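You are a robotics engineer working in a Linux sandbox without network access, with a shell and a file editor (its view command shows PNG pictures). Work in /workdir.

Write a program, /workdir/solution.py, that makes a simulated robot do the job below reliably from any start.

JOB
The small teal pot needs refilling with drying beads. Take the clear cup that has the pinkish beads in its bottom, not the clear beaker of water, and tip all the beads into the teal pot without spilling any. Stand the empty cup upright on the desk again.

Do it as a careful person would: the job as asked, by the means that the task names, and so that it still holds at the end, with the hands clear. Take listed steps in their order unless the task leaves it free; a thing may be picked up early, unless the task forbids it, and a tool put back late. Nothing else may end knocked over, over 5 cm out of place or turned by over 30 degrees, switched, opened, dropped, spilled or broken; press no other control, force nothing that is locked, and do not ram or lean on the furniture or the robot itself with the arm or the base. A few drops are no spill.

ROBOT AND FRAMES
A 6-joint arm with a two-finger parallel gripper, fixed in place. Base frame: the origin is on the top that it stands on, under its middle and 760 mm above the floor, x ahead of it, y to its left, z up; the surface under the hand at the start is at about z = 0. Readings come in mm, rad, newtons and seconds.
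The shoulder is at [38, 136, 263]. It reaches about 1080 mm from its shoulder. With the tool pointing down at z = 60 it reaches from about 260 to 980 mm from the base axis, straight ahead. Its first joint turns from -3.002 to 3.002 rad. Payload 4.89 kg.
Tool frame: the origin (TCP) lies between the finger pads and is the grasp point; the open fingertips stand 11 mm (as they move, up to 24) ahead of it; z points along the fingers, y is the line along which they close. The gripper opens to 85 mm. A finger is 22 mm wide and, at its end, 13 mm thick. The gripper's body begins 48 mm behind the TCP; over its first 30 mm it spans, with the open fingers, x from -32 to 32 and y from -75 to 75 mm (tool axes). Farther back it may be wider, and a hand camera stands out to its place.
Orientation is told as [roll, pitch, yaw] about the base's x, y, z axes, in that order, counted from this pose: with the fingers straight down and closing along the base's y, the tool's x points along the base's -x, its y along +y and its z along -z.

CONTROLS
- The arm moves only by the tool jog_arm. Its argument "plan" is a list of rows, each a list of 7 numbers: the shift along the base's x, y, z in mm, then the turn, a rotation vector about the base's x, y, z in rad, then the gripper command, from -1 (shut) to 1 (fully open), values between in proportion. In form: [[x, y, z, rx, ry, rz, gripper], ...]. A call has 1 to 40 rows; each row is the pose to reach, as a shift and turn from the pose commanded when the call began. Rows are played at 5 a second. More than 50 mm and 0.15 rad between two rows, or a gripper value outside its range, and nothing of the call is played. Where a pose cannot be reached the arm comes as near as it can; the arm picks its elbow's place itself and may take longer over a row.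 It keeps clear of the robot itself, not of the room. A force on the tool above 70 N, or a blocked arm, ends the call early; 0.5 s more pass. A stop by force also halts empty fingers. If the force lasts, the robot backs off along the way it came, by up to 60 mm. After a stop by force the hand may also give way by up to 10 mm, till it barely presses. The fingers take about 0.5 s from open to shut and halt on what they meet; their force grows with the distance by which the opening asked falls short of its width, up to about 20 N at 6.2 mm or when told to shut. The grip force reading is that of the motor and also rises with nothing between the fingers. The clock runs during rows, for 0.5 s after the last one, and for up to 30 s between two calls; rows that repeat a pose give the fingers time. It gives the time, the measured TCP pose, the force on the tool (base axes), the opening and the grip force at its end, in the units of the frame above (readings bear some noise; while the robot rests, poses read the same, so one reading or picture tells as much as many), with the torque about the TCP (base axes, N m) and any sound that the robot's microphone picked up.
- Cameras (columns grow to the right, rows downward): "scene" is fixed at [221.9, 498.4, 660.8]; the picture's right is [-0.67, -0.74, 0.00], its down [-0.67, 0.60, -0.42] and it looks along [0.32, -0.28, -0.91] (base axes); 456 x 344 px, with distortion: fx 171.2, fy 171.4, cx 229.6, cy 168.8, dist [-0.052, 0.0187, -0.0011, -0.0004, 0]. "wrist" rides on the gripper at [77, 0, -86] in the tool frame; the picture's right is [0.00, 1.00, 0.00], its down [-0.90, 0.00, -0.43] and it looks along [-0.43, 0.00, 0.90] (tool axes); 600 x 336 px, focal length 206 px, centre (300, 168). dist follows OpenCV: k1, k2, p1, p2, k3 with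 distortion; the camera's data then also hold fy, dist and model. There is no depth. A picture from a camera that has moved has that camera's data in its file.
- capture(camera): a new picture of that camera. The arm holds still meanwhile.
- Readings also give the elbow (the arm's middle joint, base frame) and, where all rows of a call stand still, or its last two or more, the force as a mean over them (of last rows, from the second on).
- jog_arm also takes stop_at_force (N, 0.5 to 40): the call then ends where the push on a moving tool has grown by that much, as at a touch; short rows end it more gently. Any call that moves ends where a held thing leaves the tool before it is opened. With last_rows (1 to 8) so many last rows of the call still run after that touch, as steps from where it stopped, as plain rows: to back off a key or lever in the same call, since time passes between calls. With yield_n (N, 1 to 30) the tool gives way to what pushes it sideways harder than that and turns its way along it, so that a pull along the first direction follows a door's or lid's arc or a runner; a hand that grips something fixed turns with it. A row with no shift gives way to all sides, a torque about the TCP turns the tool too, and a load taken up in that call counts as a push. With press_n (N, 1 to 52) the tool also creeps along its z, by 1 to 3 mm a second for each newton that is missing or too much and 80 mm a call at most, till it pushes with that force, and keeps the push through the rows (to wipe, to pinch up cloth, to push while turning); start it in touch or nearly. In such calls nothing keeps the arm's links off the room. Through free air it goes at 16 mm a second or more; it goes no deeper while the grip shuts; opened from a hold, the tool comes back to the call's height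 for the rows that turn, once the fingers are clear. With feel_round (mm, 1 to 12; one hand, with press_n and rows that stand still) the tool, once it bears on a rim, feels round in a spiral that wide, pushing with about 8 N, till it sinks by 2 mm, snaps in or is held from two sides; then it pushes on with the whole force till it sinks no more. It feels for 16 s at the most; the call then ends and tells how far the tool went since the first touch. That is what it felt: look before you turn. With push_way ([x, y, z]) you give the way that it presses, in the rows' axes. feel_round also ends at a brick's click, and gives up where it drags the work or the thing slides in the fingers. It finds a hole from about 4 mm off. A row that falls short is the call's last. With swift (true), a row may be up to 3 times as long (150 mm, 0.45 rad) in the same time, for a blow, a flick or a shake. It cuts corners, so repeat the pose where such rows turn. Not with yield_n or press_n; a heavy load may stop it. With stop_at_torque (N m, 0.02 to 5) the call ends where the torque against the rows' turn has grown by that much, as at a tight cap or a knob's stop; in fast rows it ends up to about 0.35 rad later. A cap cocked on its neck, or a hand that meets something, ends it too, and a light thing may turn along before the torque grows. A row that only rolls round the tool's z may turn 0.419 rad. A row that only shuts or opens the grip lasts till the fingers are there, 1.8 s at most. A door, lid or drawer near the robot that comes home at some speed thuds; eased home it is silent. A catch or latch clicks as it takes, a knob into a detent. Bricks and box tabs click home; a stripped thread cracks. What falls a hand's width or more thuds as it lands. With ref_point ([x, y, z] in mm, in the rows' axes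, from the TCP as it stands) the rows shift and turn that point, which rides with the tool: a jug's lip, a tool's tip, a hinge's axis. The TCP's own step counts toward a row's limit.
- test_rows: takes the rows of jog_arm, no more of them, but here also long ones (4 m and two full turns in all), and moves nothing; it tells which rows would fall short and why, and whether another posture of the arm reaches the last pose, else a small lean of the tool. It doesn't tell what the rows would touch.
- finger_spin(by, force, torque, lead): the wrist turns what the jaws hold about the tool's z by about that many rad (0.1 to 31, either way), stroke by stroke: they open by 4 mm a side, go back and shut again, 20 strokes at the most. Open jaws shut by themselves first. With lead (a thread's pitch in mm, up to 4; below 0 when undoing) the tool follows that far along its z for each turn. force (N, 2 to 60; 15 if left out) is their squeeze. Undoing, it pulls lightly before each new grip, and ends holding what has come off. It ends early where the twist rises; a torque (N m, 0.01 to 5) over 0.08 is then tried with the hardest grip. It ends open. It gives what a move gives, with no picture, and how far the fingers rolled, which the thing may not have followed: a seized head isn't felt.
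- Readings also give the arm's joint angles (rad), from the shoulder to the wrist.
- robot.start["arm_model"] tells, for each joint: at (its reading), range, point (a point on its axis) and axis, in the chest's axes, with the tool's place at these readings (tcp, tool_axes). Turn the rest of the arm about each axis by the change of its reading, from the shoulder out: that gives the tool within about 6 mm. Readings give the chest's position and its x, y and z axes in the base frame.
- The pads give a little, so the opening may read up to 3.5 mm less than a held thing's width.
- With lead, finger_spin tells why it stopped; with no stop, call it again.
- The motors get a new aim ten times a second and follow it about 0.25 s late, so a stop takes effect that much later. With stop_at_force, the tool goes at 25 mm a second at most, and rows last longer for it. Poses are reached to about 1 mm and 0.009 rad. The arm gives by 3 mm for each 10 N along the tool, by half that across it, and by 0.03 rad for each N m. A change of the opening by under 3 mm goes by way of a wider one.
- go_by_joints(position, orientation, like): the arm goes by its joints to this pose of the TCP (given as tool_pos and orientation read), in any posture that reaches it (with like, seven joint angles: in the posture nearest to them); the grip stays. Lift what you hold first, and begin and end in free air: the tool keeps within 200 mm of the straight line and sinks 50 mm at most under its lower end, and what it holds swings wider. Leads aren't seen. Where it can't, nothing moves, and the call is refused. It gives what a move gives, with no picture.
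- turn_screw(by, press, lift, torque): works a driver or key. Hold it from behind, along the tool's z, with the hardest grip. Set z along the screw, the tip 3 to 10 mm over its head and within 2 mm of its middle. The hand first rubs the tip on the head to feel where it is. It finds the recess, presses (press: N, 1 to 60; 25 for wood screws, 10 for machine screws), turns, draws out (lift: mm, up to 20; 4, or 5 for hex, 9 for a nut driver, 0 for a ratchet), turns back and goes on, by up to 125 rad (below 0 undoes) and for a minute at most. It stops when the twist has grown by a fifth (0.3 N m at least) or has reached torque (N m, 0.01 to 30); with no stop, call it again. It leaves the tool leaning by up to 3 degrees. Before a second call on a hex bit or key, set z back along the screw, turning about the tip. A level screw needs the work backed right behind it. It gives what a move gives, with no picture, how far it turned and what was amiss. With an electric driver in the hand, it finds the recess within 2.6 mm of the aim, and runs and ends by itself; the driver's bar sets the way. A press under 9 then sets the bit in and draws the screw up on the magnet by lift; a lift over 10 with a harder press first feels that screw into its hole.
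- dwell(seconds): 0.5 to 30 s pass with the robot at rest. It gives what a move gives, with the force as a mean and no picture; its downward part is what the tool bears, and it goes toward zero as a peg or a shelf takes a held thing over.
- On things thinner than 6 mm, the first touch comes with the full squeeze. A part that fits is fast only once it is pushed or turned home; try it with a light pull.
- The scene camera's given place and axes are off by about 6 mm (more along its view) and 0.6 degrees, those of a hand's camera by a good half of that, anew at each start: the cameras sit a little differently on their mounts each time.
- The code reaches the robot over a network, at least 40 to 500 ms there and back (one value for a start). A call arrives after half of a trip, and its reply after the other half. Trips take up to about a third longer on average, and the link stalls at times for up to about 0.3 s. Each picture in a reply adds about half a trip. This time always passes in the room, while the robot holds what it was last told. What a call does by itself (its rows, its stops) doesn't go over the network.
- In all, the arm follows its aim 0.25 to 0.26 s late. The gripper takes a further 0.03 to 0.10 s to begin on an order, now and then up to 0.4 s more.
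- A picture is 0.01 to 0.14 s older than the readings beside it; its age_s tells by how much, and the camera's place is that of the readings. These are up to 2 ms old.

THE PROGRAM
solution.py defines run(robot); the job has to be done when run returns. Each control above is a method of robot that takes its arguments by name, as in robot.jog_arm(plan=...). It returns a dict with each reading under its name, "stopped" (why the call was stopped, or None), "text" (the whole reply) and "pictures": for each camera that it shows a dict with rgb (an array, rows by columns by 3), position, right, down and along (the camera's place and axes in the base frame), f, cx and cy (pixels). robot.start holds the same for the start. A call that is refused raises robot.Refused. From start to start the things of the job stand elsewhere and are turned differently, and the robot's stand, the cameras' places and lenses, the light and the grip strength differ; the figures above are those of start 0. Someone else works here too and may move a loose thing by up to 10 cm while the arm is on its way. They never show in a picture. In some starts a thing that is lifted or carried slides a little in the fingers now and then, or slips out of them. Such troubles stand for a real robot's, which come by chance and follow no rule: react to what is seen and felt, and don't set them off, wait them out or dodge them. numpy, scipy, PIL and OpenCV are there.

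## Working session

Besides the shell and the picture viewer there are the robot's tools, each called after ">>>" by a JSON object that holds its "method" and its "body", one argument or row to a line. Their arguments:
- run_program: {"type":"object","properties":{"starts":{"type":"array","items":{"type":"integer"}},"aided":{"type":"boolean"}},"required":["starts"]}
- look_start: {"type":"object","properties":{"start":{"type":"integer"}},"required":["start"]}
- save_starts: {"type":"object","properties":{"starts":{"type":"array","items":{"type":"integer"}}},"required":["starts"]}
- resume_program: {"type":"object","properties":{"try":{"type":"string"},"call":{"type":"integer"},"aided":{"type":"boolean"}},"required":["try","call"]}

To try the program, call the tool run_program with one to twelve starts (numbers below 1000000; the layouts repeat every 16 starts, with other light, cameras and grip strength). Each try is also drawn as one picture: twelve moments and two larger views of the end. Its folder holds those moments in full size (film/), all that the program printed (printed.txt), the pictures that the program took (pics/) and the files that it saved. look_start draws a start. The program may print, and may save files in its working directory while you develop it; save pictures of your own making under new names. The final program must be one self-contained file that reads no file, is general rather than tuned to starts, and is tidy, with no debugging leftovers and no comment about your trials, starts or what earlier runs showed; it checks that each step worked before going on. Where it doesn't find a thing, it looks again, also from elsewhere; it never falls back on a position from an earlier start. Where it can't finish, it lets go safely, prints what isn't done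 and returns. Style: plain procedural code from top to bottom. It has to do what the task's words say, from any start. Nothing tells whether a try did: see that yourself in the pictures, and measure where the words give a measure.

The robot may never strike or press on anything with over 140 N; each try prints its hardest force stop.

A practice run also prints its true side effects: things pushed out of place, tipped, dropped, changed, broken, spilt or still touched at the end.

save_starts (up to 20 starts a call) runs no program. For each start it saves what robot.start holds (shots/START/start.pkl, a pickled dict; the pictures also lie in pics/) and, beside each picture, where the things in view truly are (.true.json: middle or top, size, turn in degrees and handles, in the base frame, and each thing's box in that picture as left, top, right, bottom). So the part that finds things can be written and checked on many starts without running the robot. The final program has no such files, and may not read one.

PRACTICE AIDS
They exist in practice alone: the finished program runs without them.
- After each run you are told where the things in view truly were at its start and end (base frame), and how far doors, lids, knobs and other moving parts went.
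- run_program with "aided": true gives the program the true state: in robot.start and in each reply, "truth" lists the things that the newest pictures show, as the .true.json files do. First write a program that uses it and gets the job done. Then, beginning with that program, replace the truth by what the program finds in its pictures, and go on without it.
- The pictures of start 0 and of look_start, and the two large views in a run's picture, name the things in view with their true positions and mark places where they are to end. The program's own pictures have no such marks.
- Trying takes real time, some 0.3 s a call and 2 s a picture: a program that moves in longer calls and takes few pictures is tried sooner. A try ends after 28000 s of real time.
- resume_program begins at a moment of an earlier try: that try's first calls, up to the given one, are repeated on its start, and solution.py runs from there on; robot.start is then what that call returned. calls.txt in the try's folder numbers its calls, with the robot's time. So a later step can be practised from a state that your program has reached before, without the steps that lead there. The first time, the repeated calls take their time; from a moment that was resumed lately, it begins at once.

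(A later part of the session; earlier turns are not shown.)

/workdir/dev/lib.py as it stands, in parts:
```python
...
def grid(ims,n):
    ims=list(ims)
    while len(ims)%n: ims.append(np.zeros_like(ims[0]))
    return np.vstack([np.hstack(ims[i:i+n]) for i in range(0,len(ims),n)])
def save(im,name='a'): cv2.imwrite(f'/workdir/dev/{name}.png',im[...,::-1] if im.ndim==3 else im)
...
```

>>> {"method": "run_program", "body": {
  "starts": [112,113,114,115,116,117,118,119,120,121,122,123]
}}

```text
start 112: the program ran to its end; ended at 178 s after 66 calls; force stops 0; side effects: none; picture: runs/025_start112/film.png
truly, at the start (base frame, mm): desiccant cup middle [279.0, 460.0, 43.0], turned -118.0 degrees; desiccant pot middle [120.0, 554.0, 30.0], turned 156.0 degrees; spray bottle trigger middle [466.0, 390.0, 225.0], turned to -0.0 degrees (shut 0.0, open 20.0); dryer lid middle [513.0, 75.0, 124.0], turned to -0.0 degrees (shut 0.0, open 95.0); spray bottle middle [491.0, 364.0, 135.0], turned -45.0 degrees; water beaker middle [400.0, 265.0, 55.0], turned -45.0 degrees; filament dryer middle [519.0, 81.0, 36.0], turned -45.0 degrees; brush cup middle [332.0, 332.0, 38.0], turned -45.0 degrees; masking tape middle [388.0, 505.0, 515.0], turned 124.0 degrees; dryer plug middle [820.0, 84.0, 221.0], turned -45.0 degrees; filler tin middle [304.0, 0.0, 11.0], turned -45.0 degrees; bench scale middle [202.0, 131.0, 9.0], turned -45.0 degrees; glue stick middle [605.0, -67.0, 49.0], turned -45.0 degrees; dryer cord middle [774.0, 84.0, 51.0]; printed plaque middle [373.0, -73.0, 7.0], turned -45.0 degrees
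truly, at the end (base frame, mm): desiccant cup middle [280.0, 460.0, 43.0], turned -129.0 degrees; desiccant pot middle [120.0, 554.0, 30.0], turned 156.0 degrees; pen pot middle [187.0, 675.0, 49.0], turned -45.0 degrees; failed print middle [260.0, 614.0, 8.0], turned -45.0 degrees; folded cleaning cloth middle [-49.0, 361.0, 10.0], turned -41.0 degrees; failed print middle [285.0, 589.0, 10.0], turned -36.0 degrees; scrap tray middle [286.0, 590.0, 18.0], turned -45.0 degrees; failed print middle [310.0, 564.0, 11.0], turned -27.0 degrees; sanding block middle [102.0, 272.0, 15.0], turned 35.0 degrees; brush cup middle [332.0, 332.0, 38.0], turned -45.0 degrees; sponge middle [25.0, 194.0, 16.0]; spray bottle trigger middle [466.0, 390.0, 225.0], turned to -0.0 degrees (shut 0.0, open 20.0)
truly, parts that move: spray bottle trigger turns from 0 (shut) to 20 (open) degrees: -0 at the start, -0 to -0 on the way, -0 at the end; dryer lid turns from 0 (shut) to 95 (open) degrees: -0 at the start, -0 to -0 on the way, -0 at the end; bench scale tare button slides from 0 (shut) to 2 (open) mm: -0 at the start, -0 to -0 on the way, -0 at the end
The beads are in the pot and the empty cup stands upright.

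start 113: the program ran to its end; ended at 201 s after 62 calls; force stops 0; side effects: none; picture: runs/025_start113/film.png
truly, at the start (base frame, mm): desiccant cup middle [149.0, 434.0, 43.0], turned 125.0 degrees; desiccant pot middle [288.0, 357.0, 30.0], turned 102.0 degrees; spray bottle trigger middle [501.0, 355.0, 225.0], turned to -0.0 degrees (shut 0.0, open 20.0); spray bottle middle [527.0, 329.0, 135.0], turned -45.0 degrees; masking tape middle [423.0, 470.0, 515.0], turned 124.0 degrees; water beaker middle [435.0, 230.0, 55.0], turned -45.0 degrees; brush cup middle [368.0, 297.0, 38.0], turned -45.0 degrees; dryer lid middle [549.0, 40.0, 124.0], turned to -0.0 degrees (shut 0.0, open 95.0); safety goggles middle [416.0, 465.0, 679.0], turned 135.0 degrees; filament dryer middle [555.0, 46.0, 36.0], turned -45.0 degrees; failed print middle [345.0, 529.0, 11.0], turned -27.0 degrees; scrap tray middle [322.0, 555.0, 18.0], turned -45.0 degrees; failed print middle [320.0, 554.0, 10.0], turned -36.0 degrees
truly, at the end (base frame, mm): desiccant cup middle [149.0, 432.0, 43.0], turned 123.0 degrees; desiccant pot middle [288.0, 357.0, 30.0], turned 102.0 degrees; brush cup middle [368.0, 297.0, 38.0], turned -45.0 degrees; failed print middle [345.0, 529.0, 11.0], turned -27.0 degrees; failed print middle [320.0, 554.0, 10.0], turned -36.0 degrees; scrap tray middle [322.0, 555.0, 18.0], turned -45.0 degrees; failed print middle [295.0, 579.0, 8.0], turned -45.0 degrees; sanding block middle [138.0, 237.0, 15.0], turned 35.0 degrees; water beaker middle [435.0, 230.0, 55.0], turned -45.0 degrees; spray bottle trigger middle [501.0, 355.0, 225.0], turned to -0.0 degrees (shut 0.0, open 20.0); spray bottle middle [527.0, 329.0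, 135.0], turned -45.0 degrees; pen pot middle [222.0, 640.0, 49.0], turned -45.0 degrees; folded cleaning cloth middle [-14.0, 325.0, 10.0], turned -41.0 degrees; bench scale middle [237.0, 96.0, 9.0], turned -45.0 degrees; sponge middle [60.0, 159.0, 16.0]; masking tape middle [423.0, 470.0, 515.0], turned 124.0 degrees
truly, parts that move: spray bottle trigger turns from 0 (shut) to 20 (open) degrees: -0 at the start, -0 to -0 on the way, -0 at the end; dryer lid turns from 0 (shut) to 95 (open) degrees: -0 at the start, -0 to -0 on the way, -0 at the end; bench scale tare button slides from 0 (shut) to 2 (open) mm: -0 at the start, -0 to -0 on the way, -0 at the end; dryer dial turns from 0 (shut) to 120 (open) degrees: 0 at the start, 0 to 0 on the way, 0 at the end
The beads are in the pot and the empty cup stands upright.

start 114: the program ran to its end; ended at 184 s after 63 calls; force stops 0; side effects: none; picture: runs/025_start114/film.png
truly, at the start (base frame, mm): desiccant cup middle [101.0, 499.0, 43.0], turned -3.0 degrees; desiccant pot middle [226.0, 392.0, 30.0], turned 56.0 degrees; folded cleaning cloth middle [-14.0, 325.0, 10.0], turned -41.0 degrees; masking tape middle [424.0, 470.0, 515.0], turned 124.0 degrees; pen pot middle [223.0, 640.0, 49.0], turned -45.0 degrees; masking tape middle [208.0, 685.0, 717.0], turned 124.0 degrees; wire brush middle [-26.0, 918.0, 423.0], turned 45.0 degrees
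truly, at the end (base frame, mm): desiccant cup middle [101.0, 498.0, 43.0], turned -3.0 degrees; desiccant pot middle [226.0, 392.0, 30.0], turned 56.0 degrees; failed print middle [345.0, 529.0, 11.0], turned -27.0 degrees; scrap tray middle [322.0, 555.0, 18.0], turned -45.0 degrees; failed print middle [296.0, 578.0, 8.0], turned -45.0 degrees; brush cup middle [368.0, 297.0, 38.0], turned -45.0 degrees; sanding block middle [138.0, 237.0, 15.0], turned 35.0 degrees; pen pot middle [223.0, 640.0, 49.0], turned -45.0 degrees; folded cleaning cloth middle [-14.0, 325.0, 10.0], turned -41.0 degrees; water beaker middle [435.0, 230.0, 55.0], turned -45.0 degrees; sponge middle [60.0, 159.0, 16.0]; spray bottle middle [527.0, 329.0, 135.0], turned -45.0 degrees; bench scale middle [237.0, 95.0, 9.0], turned -45.0 degrees; masking tape middle [424.0, 470.0, 515.0], turned 124.0 degrees
truly, parts that move: spray bottle trigger turns from 0 (shut) to 20 (open) degrees: -0 at the start, -0 to -0 on the way, -0 at the end; dryer lid turns from 0 (shut) to 95 (open) degrees: -0 at the start, -0 to -0 on the way, -0 at the end; bench scale tare button slides from 0 (shut) to 2 (open) mm: -0 at the start, -0 to -0 on the way, -0 at the end; dryer start key slides from 0 (shut) to 2 (open) mm: -0 at the start, -0 to -0 on the way, -0 at the end; dryer dial turns from 0 (shut) to 120 (open) degrees: 0 at the start, 0 to 0 on the way, 0 at the end
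The beads are in the pot and the empty cup stands upright.

start 115: the program ran to its end; ended at 188 s after 65 calls; force stops 0; side effects: none; picture: runs/025_start115/film.png
truly, at the start (base frame, mm): desiccant cup middle [165.0, 501.0, 43.0], turned -86.0 degrees; desiccant pot middle [257.0, 397.0, 30.0], turned -46.0 degrees; masking tape middle [424.0, 470.0, 515.0], turned 124.0 degrees; safety goggles middle [416.0, 465.0, 679.0], turned 135.0 degrees; spray bottle trigger middle [501.0, 355.0, 225.0], turned to -0.0 degrees (shut 0.0, open 20.0); brush cup middle [368.0, 297.0, 38.0], turned -45.0 degrees; sanding block middle [138.0, 237.0, 15.0], turned 35.0 degrees; failed print middle [345.0, 529.0, 11.0], turned -27.0 degrees; pen pot middle [223.0, 640.0, 49.0], turned -45.0 degrees; failed print middle [320.0, 554.0, 10.0], turned -36.0 degrees; scrap tray middle [322.0, 555.0, 18.0], turned -45.0 degrees; failed print middle [296.0, 578.0, 8.0], turned -45.0 degrees
truly, at the end (base frame, mm): desiccant cup middle [166.0, 500.0, 43.0], turned -86.0 degrees; desiccant pot middle [257.0, 397.0, 30.0], turned -46.0 degrees; failed print middle [320.0, 554.0, 10.0], turned -36.0 degrees; scrap tray middle [322.0, 555.0, 18.0], turned -45.0 degrees; failed print middle [345.0, 529.0, 11.0], turned -27.0 degrees; failed print middle [296.0, 578.0, 8.0], turned -45.0 degrees; pen pot middle [223.0, 640.0, 49.0], turned -45.0 degrees; brush cup middle [368.0, 297.0, 38.0], turned -45.0 degrees; sanding block middle [138.0, 237.0, 15.0], turned 35.0 degrees; folded cleaning cloth middle [-14.0, 325.0, 10.0], turned -41.0 degrees; spray bottle trigger middle [501.0, 355.0, 225.0], turned to -0.0 degrees (shut 0.0, open 20.0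); water beaker middle [435.0, 230.0, 55.0], turned -45.0 degrees; sponge middle [60.0, 159.0, 16.0]; spray bottle middle [527.0, 329.0, 135.0], turned -45.0 degrees; bench scale middle [237.0, 95.0, 9.0], turned -45.0 degrees; masking tape middle [424.0, 470.0, 515.0], turned 124.0 degrees
truly, parts that move: spray bottle trigger turns from 0 (shut) to 20 (open) degrees: -0 at the start, -0 to -0 on the way, -0 at the end; dryer lid turns from 0 (shut) to 95 (open) degrees: -0 at the start, -0 to -0 on the way, -0 at the end; bench scale tare button slides from 0 (shut) to 2 (open) mm: -0 at the start, -0 to -0 on the way, -0 at the end
The beads are in the pot and the empty cup stands upright.

start 116: the program ran to its end; ended at 191 s after 68 calls; force stops 0; side effects: none; picture: runs/025_start116/film.png
truly, at the start (base frame, mm): desiccant cup middle [238.0, 473.0, 43.0], turned -50.0 degrees; desiccant pot middle [221.0, 332.0, 30.0], turned -27.0 degrees; masking tape middle [424.0, 470.0, 515.0], turned 124.0 degrees; pen pot middle [223.0, 640.0, 49.0], turned -45.0 degrees; masking tape middle [208.0, 685.0, 717.0], turned 124.0 degrees; failed print middle [296.0, 578.0, 8.0], turned -45.0 degrees; safety goggles middle [416.0, 465.0, 679.0], turned 135.0 degrees; failed print middle [320.0, 554.0, 10.0], turned -36.0 degrees; scrap tray middle [322.0, 555.0, 18.0], turned -45.0 degrees; failed print middle [345.0, 529.0, 11.0], turned -27.0 degrees; folded cleaning cloth middle [-14.0, 325.0, 10.0], turned -41.0 degrees; spray bottle trigger middle [501.0, 355.0, 225.0], turned to -0.0 degrees (shut 0.0, open 20.0)
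truly, at the end (base frame, mm): desiccant cup middle [239.0, 472.0, 43.0], turned -51.0 degrees; desiccant pot middle [221.0, 332.0, 30.0], turned -27.0 degrees; sanding block middle [138.0, 237.0, 15.0], turned 35.0 degrees; brush cup middle [368.0, 297.0, 38.0], turned -45.0 degrees; folded cleaning cloth middle [-14.0, 325.0, 10.0], turned -41.0 degrees; sponge middle [60.0, 159.0, 16.0]; bench scale middle [237.0, 95.0, 9.0], turned -45.0 degrees; water beaker middle [435.0, 230.0, 55.0], turned -45.0 degrees; failed print middle [345.0, 529.0, 11.0], turned -27.0 degrees; failed print middle [320.0, 554.0, 10.0], turned -36.0 degrees; scrap tray middle [322.0, 555.0, 18.0], turned -45.0 degrees; failed print middle [296.0, 578.0, 8.0], turned -45.0 degrees; pen pot middle [223.0, 640.0, 49.0], turned -45.0 degrees; spray bottle middle [527.0, 329.0, 135.0], turned -45.0 degrees; bench scale tare button middle [215.0, -4.0, 19.0], slid to -0.0 (shut 0.0, open 2.0); filler tin middle [339.0, -35.0, 11.0], turned -45.0 degrees
truly, parts that move: spray bottle trigger turns from 0 (shut) to 20 (open) degrees: -0 at the start, -0 to -0 on the way, -0 at the end; dryer lid turns from 0 (shut) to 95 (open) degrees: -0 at the start, -0 to -0 on the way, -0 at the end; bench scale tare button slides from 0 (shut) to 2 (open) mm: -0 at the start, -0 to -0 on the way, -0 at the end; dryer dial turns from 0 (shut) to 120 (open) degrees: 0 at the start, 0 to 0 on the way, 0 at the end
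The beads are in the pot and the empty cup stands upright.

start 117: the program ran to its end; ended at 187 s after 67 calls; force stops 0; side effects: none; picture: runs/025_start117/film.png
truly, at the start (base frame, mm): desiccant cup middle [78.0, 526.0, 43.0], turned 61.0 degrees; desiccant pot middle [223.0, 450.0, 30.0], turned -77.0 degrees; spray bottle trigger middle [466.0, 390.0, 225.0], turned to -0.0 degrees (shut 0.0, open 20.0); brush cup middle [332.0, 332.0, 38.0], turned -45.0 degrees; spray bottle middle [491.0, 364.0, 135.0], turned -45.0 degrees; water beaker middle [400.0, 265.0, 55.0], turned -45.0 degrees; failed print middle [310.0, 564.0, 11.0], turned -27.0 degrees; sanding block middle [102.0, 272.0, 15.0], turned 35.0 degrees; failed print middle [285.0, 589.0, 10.0], turned -36.0 degrees; scrap tray middle [286.0, 590.0, 18.0], turned -45.0 degrees; failed print middle [260.0, 614.0, 8.0], turned -45.0 degrees; bench scale middle [202.0, 131.0, 9.0], turned -45.0 degrees; pen pot middle [187.0, 675.0, 49.0], turned -45.0 degrees; sponge middle [25.0, 194.0, 16.0]; dryer lid middle [513.0, 75.0, 124.0], turned to -0.0 degrees (shut 0.0, open 95.0); folded cleaning cloth middle [-49.0, 361.0, 10.0], turned -41.0 degrees
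truly, at the end (base frame, mm): desiccant cup middle [105.0, 512.0, 43.0], turned 70.0 degrees; desiccant pot middle [223.0, 450.0, 30.0], turned -77.0 degrees; brush cup middle [332.0, 332.0, 38.0], turned -45.0 degrees; spray bottle trigger middle [466.0, 390.0, 225.0], turned to -0.0 degrees (shut 0.0, open 20.0); failed print middle [310.0, 564.0, 11.0], turned -27.0 degrees; failed print middle [285.0, 589.0, 10.0], turned -36.0 degrees; scrap tray middle [286.0, 590.0, 18.0], turned -45.0 degrees; water beaker middle [400.0, 265.0, 55.0], turned -45.0 degrees; spray bottle middle [491.0, 364.0, 135.0], turned -45.0 degrees; failed print middle [260.0, 614.0, 8.0], turned -45.0 degrees; sanding block middle [102.0, 272.0, 15.0], turned 35.0 degrees; pen pot middle [187.0, 675.0, 49.0], turned -45.0 degrees; bench scale middle [202.0, 131.0, 9.0], turned -45.0 degrees; folded cleaning cloth middle [-49.0, 361.0, 10.0], turned -41.0 degrees; sponge middle [25.0, 194.0, 16.0]; bench scale tare button middle [180.0, 31.0, 19.0], slid to -0.0 (shut 0.0, open 2.0)
truly, parts that move: spray bottle trigger turns from 0 (shut) to 20 (open) degrees: -0 at the start, -0 to -0 on the way, -0 at the end; dryer lid turns from 0 (shut) to 95 (open) degrees: -0 at the start, -0 to -0 on the way, -0 at the end; bench scale tare button slides from 0 (shut) to 2 (open) mm: -0 at the start, -0 to -0 on the way, -0 at the end
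The beads are in the pot and the empty cup stands upright.

start 118: the program ran to its end; ended at 185 s after 65 calls; force stops 0; side effects: none; picture: runs/025_start118/film.png
truly, at the start (base frame, mm): desiccant cup middle [140.0, 557.0, 43.0], turned 176.0 degrees; desiccant pot middle [248.0, 466.0, 30.0], turned 47.0 degrees; masking tape middle [208.0, 685.0, 717.0], turned 124.0 degrees; masking tape middle [424.0, 470.0, 515.0], turned 124.0 degrees; wire brush middle [-26.0, 918.0, 423.0], turned 45.0 degrees
truly, at the end (base frame, mm): desiccant cup middle [141.0, 557.0, 43.0], turned -180.0 degrees; desiccant pot middle [248.0, 466.0, 30.0], turned 47.0 degrees; pen pot middle [223.0, 640.0, 49.0], turned -45.0 degrees; failed print middle [296.0, 578.0, 8.0], turned -45.0 degrees; failed print middle [320.0, 554.0, 10.0], turned -36.0 degrees; scrap tray middle [322.0, 555.0, 18.0], turned -45.0 degrees; failed print middle [345.0, 529.0, 11.0], turned -27.0 degrees; brush cup middle [368.0, 297.0, 38.0], turned -45.0 degrees; sanding block middle [138.0, 237.0, 15.0], turned 35.0 degrees; folded cleaning cloth middle [-14.0, 325.0, 10.0], turned -41.0 degrees; spray bottle middle [527.0, 329.0, 135.0], turned -45.0 degrees; water beaker middle [435.0, 230.0, 55.0], turned -45.0 degrees; sponge middle [60.0, 159.0, 16.0]; masking tape middle [424.0, 470.0, 515.0], turned 124.0 degrees; bench scale middle [237.0, 95.0, 9.0], turned -45.0 degrees
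truly, parts that move: dryer lid turns from 0 (shut) to 95 (open) degrees: -0 at the start, -0 to -0 on the way, -0 at the end; spray bottle trigger turns from 0 (shut) to 20 (open) degrees: -0 at the start, -0 to -0 on the way, -0 at the end; bench scale tare button slides from 0 (shut) to 2 (open) mm: -0 at the start, -0 to -0 on the way, -0 at the end; dryer start key slides from 0 (shut) to 2 (open) mm: -0 at the start, -0 to -0 on the way, -0 at the end; dryer dial turns from 0 (shut) to 120 (open) degrees: 0 at the start, 0 to 0 on the way, 0 at the end
The beads are in the pot and the empty cup stands upright.

start 119: the program ran to its end; ended at 212 s after 66 calls; force stops 0; side effects: none; picture: runs/025_start119/film.png
truly, at the start (base frame, mm): desiccant cup middle [136.0, 550.0, 43.0], turned 147.0 degrees; desiccant pot middle [252.0, 352.0, 30.0], turned -12.0 degrees; masking tape middle [424.0, 470.0, 515.0], turned 124.0 degrees; safety goggles middle [416.0, 465.0, 679.0], turned 135.0 degrees; masking tape middle [208.0, 685.0, 717.0], turned 124.0 degrees; pen pot middle [223.0, 640.0, 49.0], turned -45.0 degrees; failed print middle [296.0, 578.0, 8.0], turned -45.0 degrees; scrap tray middle [322.0, 555.0, 18.0], turned -45.0 degrees; failed print middle [320.0, 554.0, 10.0], turned -36.0 degrees; failed print middle [345.0, 529.0, 11.0], turned -27.0 degrees; wire brush middle [-26.0, 918.0, 423.0], turned 45.0 degrees
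truly, at the end (base frame, mm): desiccant cup middle [135.0, 550.0, 43.0], turned 148.0 degrees; desiccant pot middle [252.0, 352.0, 30.0], turned -12.0 degrees; brush cup middle [368.0, 297.0, 38.0], turned -45.0 degrees; sanding block middle [138.0, 237.0, 15.0], turned 35.0 degrees; water beaker middle [435.0, 230.0, 55.0], turned -45.0 degrees; spray bottle middle [527.0, 329.0, 135.0], turned -45.0 degrees; failed print middle [345.0, 529.0, 11.0], turned -27.0 degrees; bench scale middle [237.0, 95.0, 9.0], turned -45.0 degrees; failed print middle [320.0, 554.0, 10.0], turned -36.0 degrees; scrap tray middle [322.0, 555.0, 18.0], turned -45.0 degrees; sponge middle [60.0, 159.0, 16.0]; failed print middle [296.0, 578.0, 8.0], turned -45.0 degrees; folded cleaning cloth middle [-14.0, 325.0, 10.0], turned -41.0 degrees; pen pot middle [223.0, 640.0, 49.0], turned -45.0 degrees; masking tape middle [424.0, 470.0, 515.0], turned 124.0 degrees; filler tin middle [339.0, -35.0, 11.0], turned -45.0 degrees
truly, parts that move: dryer lid turns from 0 (shut) to 95 (open) degrees: -0 at the start, -0 to -0 on the way, -0 at the end; spray bottle trigger turns from 0 (shut) to 20 (open) degrees: -0 at the start, -0 to -0 on the way, -0 at the end; bench scale tare button slides from 0 (shut) to 2 (open) mm: -0 at the start, -0 to -0 on the way, -0 at the end; dryer dial turns from 0 (shut) to 120 (open) degrees: 0 at the start, 0 to 0 on the way, 0 at the end
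The beads are in the pot and the empty cup stands upright.

start 120: the program ran to its end; ended at 191 s after 70 calls; force stops 0; side effects: none; picture: runs/025_start120/film.png
truly, at the start (base frame, mm): desiccant cup middle [136.0, 569.0, 43.0], turned -16.0 degrees; desiccant pot middle [182.0, 426.0, 30.0], turned 104.0 degrees; spray bottle trigger middle [466.0, 390.0, 225.0], turned to -0.0 degrees (shut 0.0, open 20.0); dryer lid middle [513.0, 75.0, 124.0], turned to -0.0 degrees (shut 0.0, open 95.0); water beaker middle [400.0, 265.0, 55.0], turned -45.0 degrees; spray bottle middle [491.0, 364.0, 135.0], turned -45.0 degrees; brush cup middle [332.0, 332.0, 38.0], turned -45.0 degrees; masking tape middle [388.0, 505.0, 515.0], turned 124.0 degrees; filament dryer middle [519.0, 81.0, 36.0], turned -45.0 degrees; bench scale middle [202.0, 131.0, 9.0], turned -45.0 degrees; filler tin middle [304.0, 0.0, 11.0], turned -45.0 degrees; safety goggles middle [381.0, 500.0, 679.0], turned 135.0 degrees; dryer plug middle [820.0, 84.0, 221.0], turned -45.0 degrees; printed plaque middle [373.0, -73.0, 7.0], turned -45.0 degrees; glue stick middle [605.0, -67.0, 49.0], turned -45.0 degrees; filler tin lid middle [235.0, -26.0, 3.0], turned -20.0 degrees
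truly, at the end (base frame, mm): desiccant cup middle [136.0, 570.0, 43.0], turned -18.0 degrees; desiccant pot middle [182.0, 426.0, 30.0], turned 104.0 degrees; brush cup middle [332.0, 332.0, 38.0], turned -45.0 degrees; sanding block middle [102.0, 272.0, 15.0], turned 35.0 degrees; water beaker middle [400.0, 265.0, 55.0], turned -45.0 degrees; failed print middle [310.0, 564.0, 11.0], turned -27.0 degrees; failed print middle [285.0, 589.0, 10.0], turned -36.0 degrees; scrap tray middle [286.0, 590.0, 18.0], turned -45.0 degrees; failed print middle [260.0, 614.0, 8.0], turned -45.0 degrees; spray bottle middle [491.0, 364.0, 135.0], turned -45.0 degrees; folded cleaning cloth middle [-49.0, 361.0, 10.0], turned -41.0 degrees; bench scale middle [202.0, 131.0, 9.0], turned -45.0 degrees; sponge middle [25.0, 194.0, 16.0]; pen pot middle [187.0, 675.0, 49.0], turned -45.0 degrees; masking tape middle [388.0, 505.0, 515.0], turned 124.0 degrees; filler tin middle [304.0, 0.0, 11.0], turned -45.0 degrees
truly, parts that move: spray bottle trigger turns from 0 (shut) to 20 (open) degrees: -0 at the start, -0 to -0 on the way, -0 at the end; dryer lid turns from 0 (shut) to 95 (open) degrees: -0 at the start, -0 to -0 on the way, -0 at the end; bench scale tare button slides from 0 (shut) to 2 (open) mm: -0 at the start, -0 to -0 on the way, -0 at the end
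The beads are in the pot and the empty cup stands upright.

start 121: the program ran to its end; ended at 221 s after 71 calls; force stops 0; side effects: none; picture: runs/025_start121/film.png
truly, at the start (base frame, mm): desiccant cup middle [57.0, 493.0, 43.0], turned 98.0 degrees; desiccant pot middle [308.0, 387.0, 30.0], turned 86.0 degrees; masking tape middle [424.0, 470.0, 515.0], turned 124.0 degrees; pen pot middle [223.0, 640.0, 49.0], turned -45.0 degrees; masking tape middle [208.0, 685.0, 717.0], turned 124.0 degrees; safety goggles middle [416.0, 465.0, 679.0], turned 135.0 degrees; failed print middle [296.0, 578.0, 8.0], turned -45.0 degrees; wire brush middle [-26.0, 918.0, 423.0], turned 45.0 degrees; scrap tray middle [322.0, 555.0, 18.0], turned -45.0 degrees; failed print middle [320.0, 554.0, 10.0], turned -36.0 degrees; failed print middle [345.0, 529.0, 11.0], turned -27.0 degrees
truly, at the end (base frame, mm): desiccant cup middle [87.0, 480.0, 43.0], turned 95.0 degrees; desiccant pot middle [308.0, 387.0, 30.0], turned 86.0 degrees; brush cup middle [368.0, 297.0, 38.0], turned -45.0 degrees; water beaker middle [435.0, 230.0, 55.0], turned -45.0 degrees; failed print middle [345.0, 529.0, 11.0], turned -27.0 degrees; spray bottle middle [527.0, 329.0, 135.0], turned -45.0 degrees; failed print middle [320.0, 554.0, 10.0], turned -36.0 degrees; scrap tray middle [322.0, 555.0, 18.0], turned -45.0 degrees; failed print middle [296.0, 578.0, 8.0], turned -45.0 degrees; sanding block middle [138.0, 237.0, 15.0], turned 35.0 degrees; pen pot middle [223.0, 640.0, 49.0], turned -45.0 degrees; bench scale middle [237.0, 95.0, 9.0], turned -45.0 degrees; sponge middle [60.0, 159.0, 16.0]; folded cleaning cloth middle [-14.0, 325.0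, 10.0], turned -41.0 degrees; masking tape middle [424.0, 470.0, 515.0], turned 124.0 degrees; dryer lid middle [549.0, 40.0, 124.0], turned to -0.0 degrees (shut 0.0, open 95.0)
truly, parts that move: spray bottle trigger turns from 0 (shut) to 20 (open) degrees: -0 at the start, -0 to -0 on the way, -0 at the end; dryer lid turns from 0 (shut) to 95 (open) degrees: -0 at the start, -0 to -0 on the way, -0 at the end; bench scale tare button slides from 0 (shut) to 2 (open) mm: -0 at the start, -0 to -0 on the way, -0 at the end; dryer dial turns from 0 (shut) to 120 (open) degrees: 0 at the start, 0 to 0 on the way, 0 at the end
The beads are in the pot and the empty cup stands upright.

start 122: the program ran to its end; ended at 224 s after 70 calls; force stops 0; side effects: none; picture: runs/025_start122/film.png
truly, at the start (base frame, mm): desiccant cup middle [71.0, 490.0, 43.0], turned 160.0 degrees; desiccant pot middle [433.0, 444.0, 30.0], turned 43.0 degrees; masking tape middle [424.0, 470.0, 515.0], turned 124.0 degrees; spray bottle trigger middle [501.0, 355.0, 225.0], turned to -0.0 degrees (shut 0.0, open 20.0); safety goggles middle [416.0, 465.0, 679.0], turned 135.0 degrees; spray bottle middle [527.0, 329.0, 135.0], turned -45.0 degrees; water beaker middle [435.0, 230.0, 55.0], turned -45.0 degrees; brush cup middle [368.0, 297.0, 38.0], turned -45.0 degrees; dryer lid middle [549.0, 40.0, 124.0], turned to -0.0 degrees (shut 0.0, open 95.0); failed print middle [345.0, 529.0, 11.0], turned -27.0 degrees
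truly, at the end (base frame, mm): desiccant cup middle [73.0, 490.0, 43.0], turned 172.0 degrees; desiccant pot middle [433.0, 444.0, 30.0], turned 43.0 degrees; brush cup middle [368.0, 297.0, 38.0], turned -45.0 degrees; spray bottle trigger middle [501.0, 355.0, 225.0], turned to -0.0 degrees (shut 0.0, open 20.0); spray bottle middle [527.0, 329.0, 135.0], turned -45.0 degrees; water beaker middle [435.0, 230.0, 55.0], turned -45.0 degrees; failed print middle [345.0, 529.0, 11.0], turned -27.0 degrees; failed print middle [320.0, 554.0, 10.0], turned -36.0 degrees; scrap tray middle [322.0, 555.0, 18.0], turned -45.0 degrees; failed print middle [296.0, 578.0, 8.0], turned -45.0 degrees; pen pot middle [223.0, 640.0, 49.0], turned -45.0 degrees; sanding block middle [138.0, 237.0, 15.0], turned 35.0 degrees; bench scale middle [237.0, 95.0, 9.0], turned -45.0 degrees; dryer lid middle [549.0, 40.0, 124.0], turned to -0.0 degrees (shut 0.0, open 95.0); masking tape middle [424.0, 470.0, 515.0], turned 124.0 degrees; filament dryer middle [555.0, 46.0, 36.0], turned -45.0 degrees
truly, parts that move: spray bottle trigger turns from 0 (shut) to 20 (open) degrees: -0 at the start, -0 to -0 on the way, -0 at the end; dryer lid turns from 0 (shut) to 95 (open) degrees: -0 at the start, -0 to -0 on the way, -0 at the end; bench scale tare button slides from 0 (shut) to 2 (open) mm: -0 at the start, -0 to -0 on the way, -0 at the end
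The beads are in the pot and the empty cup stands upright.

start 123: the program ran to its end; ended at 184 s after 66 calls; force stops 0; side effects: none; picture: runs/025_start123/film.png
truly, at the start (base frame, mm): desiccant cup middle [187.0, 388.0, 43.0], turned 149.0 degrees; desiccant pot middle [394.0, 451.0, 30.0], turned -105.0 degrees; masking tape middle [423.0, 470.0, 515.0], turned 124.0 degrees; spray bottle trigger middle [501.0, 355.0, 225.0], turned to -0.0 degrees (shut 0.0, open 20.0); brush cup middle [368.0, 297.0, 38.0], turned -45.0 degrees; spray bottle middle [527.0, 329.0, 135.0], turned -45.0 degrees; water beaker middle [435.0, 230.0, 55.0], turned -45.0 degrees; failed print middle [345.0, 529.0, 11.0], turned -27.0 degrees; sanding block middle [138.0, 237.0, 15.0], turned 35.0 degrees; failed print middle [320.0, 554.0, 10.0], turned -36.0 degrees; scrap tray middle [322.0, 555.0, 18.0], turned -45.0 degrees; failed print middle [295.0, 579.0, 8.0], turned -45.0 degrees; pen pot middle [222.0, 640.0, 49.0], turned -45.0 degrees
truly, at the end (base frame, mm): desiccant cup middle [187.0, 387.0, 43.0], turned 138.0 degrees; desiccant pot middle [394.0, 451.0, 30.0], turned -105.0 degrees; spray bottle trigger middle [501.0, 355.0, 225.0], turned to -0.0 degrees (shut 0.0, open 20.0); failed print middle [345.0, 529.0, 11.0], turned -27.0 degrees; brush cup middle [368.0, 297.0, 38.0], turned -45.0 degrees; spray bottle middle [527.0, 329.0, 135.0], turned -45.0 degrees; scrap tray middle [322.0, 555.0, 18.0], turned -45.0 degrees; failed print middle [320.0, 554.0, 10.0], turned -36.0 degrees; failed print middle [295.0, 579.0, 8.0], turned -45.0 degrees; water beaker middle [435.0, 230.0, 55.0], turned -45.0 degrees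; pen pot middle [222.0, 640.0, 49.0], turned -45.0 degrees; masking tape middle [423.0, 470.0, 515.0], turned 124.0 degrees; sanding block middle [138.0, 237.0, 15.0], turned 35.0 degrees; bench scale middle [237.0, 96.0, 9.0], turned -45.0 degrees; dryer lid middle [549.0, 40.0, 124.0], turned to -0.0 degrees (shut 0.0, open 95.0); folded cleaning cloth middle [-14.0, 325.0, 10.0], turned -41.0 degrees
truly, parts that move: spray bottle trigger turns from 0 (shut) to 20 (open) degrees: -0 at the start, -0 to -0 on the way, -0 at the end; dryer lid turns from 0 (shut) to 95 (open) degrees: -0 at the start, -0 to -0 on the way, -0 at the end; bench scale tare button slides from 0 (shut) to 2 (open) mm: -0 at the start, -0 to -0 on the way, -0 at the end; dryer dial turns from 0 (shut) to 120 (open) degrees: 0 at the start, 0 to 0 on the way, 0 at the end
The beads are in the pot and the empty cup stands upright.
```

```bash
cd /workdir && pkill -f "seq 900"; cp solution.py dev/final_025.py; ls runs/025_start112/pics | tail -4; cat > dev/ends.py <<'E'
"""Crops of the last two wrist pictures (cup, pot) of tries."""
from lib import *
ims=[]
for d in sorted(sum((glob.glob(f'/workdir/runs/{p}*') for p in sys.argv[1:]),[]),key=lambda d:int(d.split('start')[1])):
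    fs=sorted(glob.glob(d+'/pics/*wrist.png'))[-2:]
    for f in fs:
        im=cv2.resize(cv2.imread(f)[...,::-1][20:320,100:500],None,fx=.75,fy=.75,interpolation=cv2.INTER_AREA).copy()
        cv2.putText(im,d.split('start')[1],(4,16),0,.55,(255,0,0),2);ims.append(im)
save(grid(ims,6))
E
cd dev; python ends.py 025
```

```text
082_wrist.json
082_wrist.png
085_wrist.json
085_wrist.png
```

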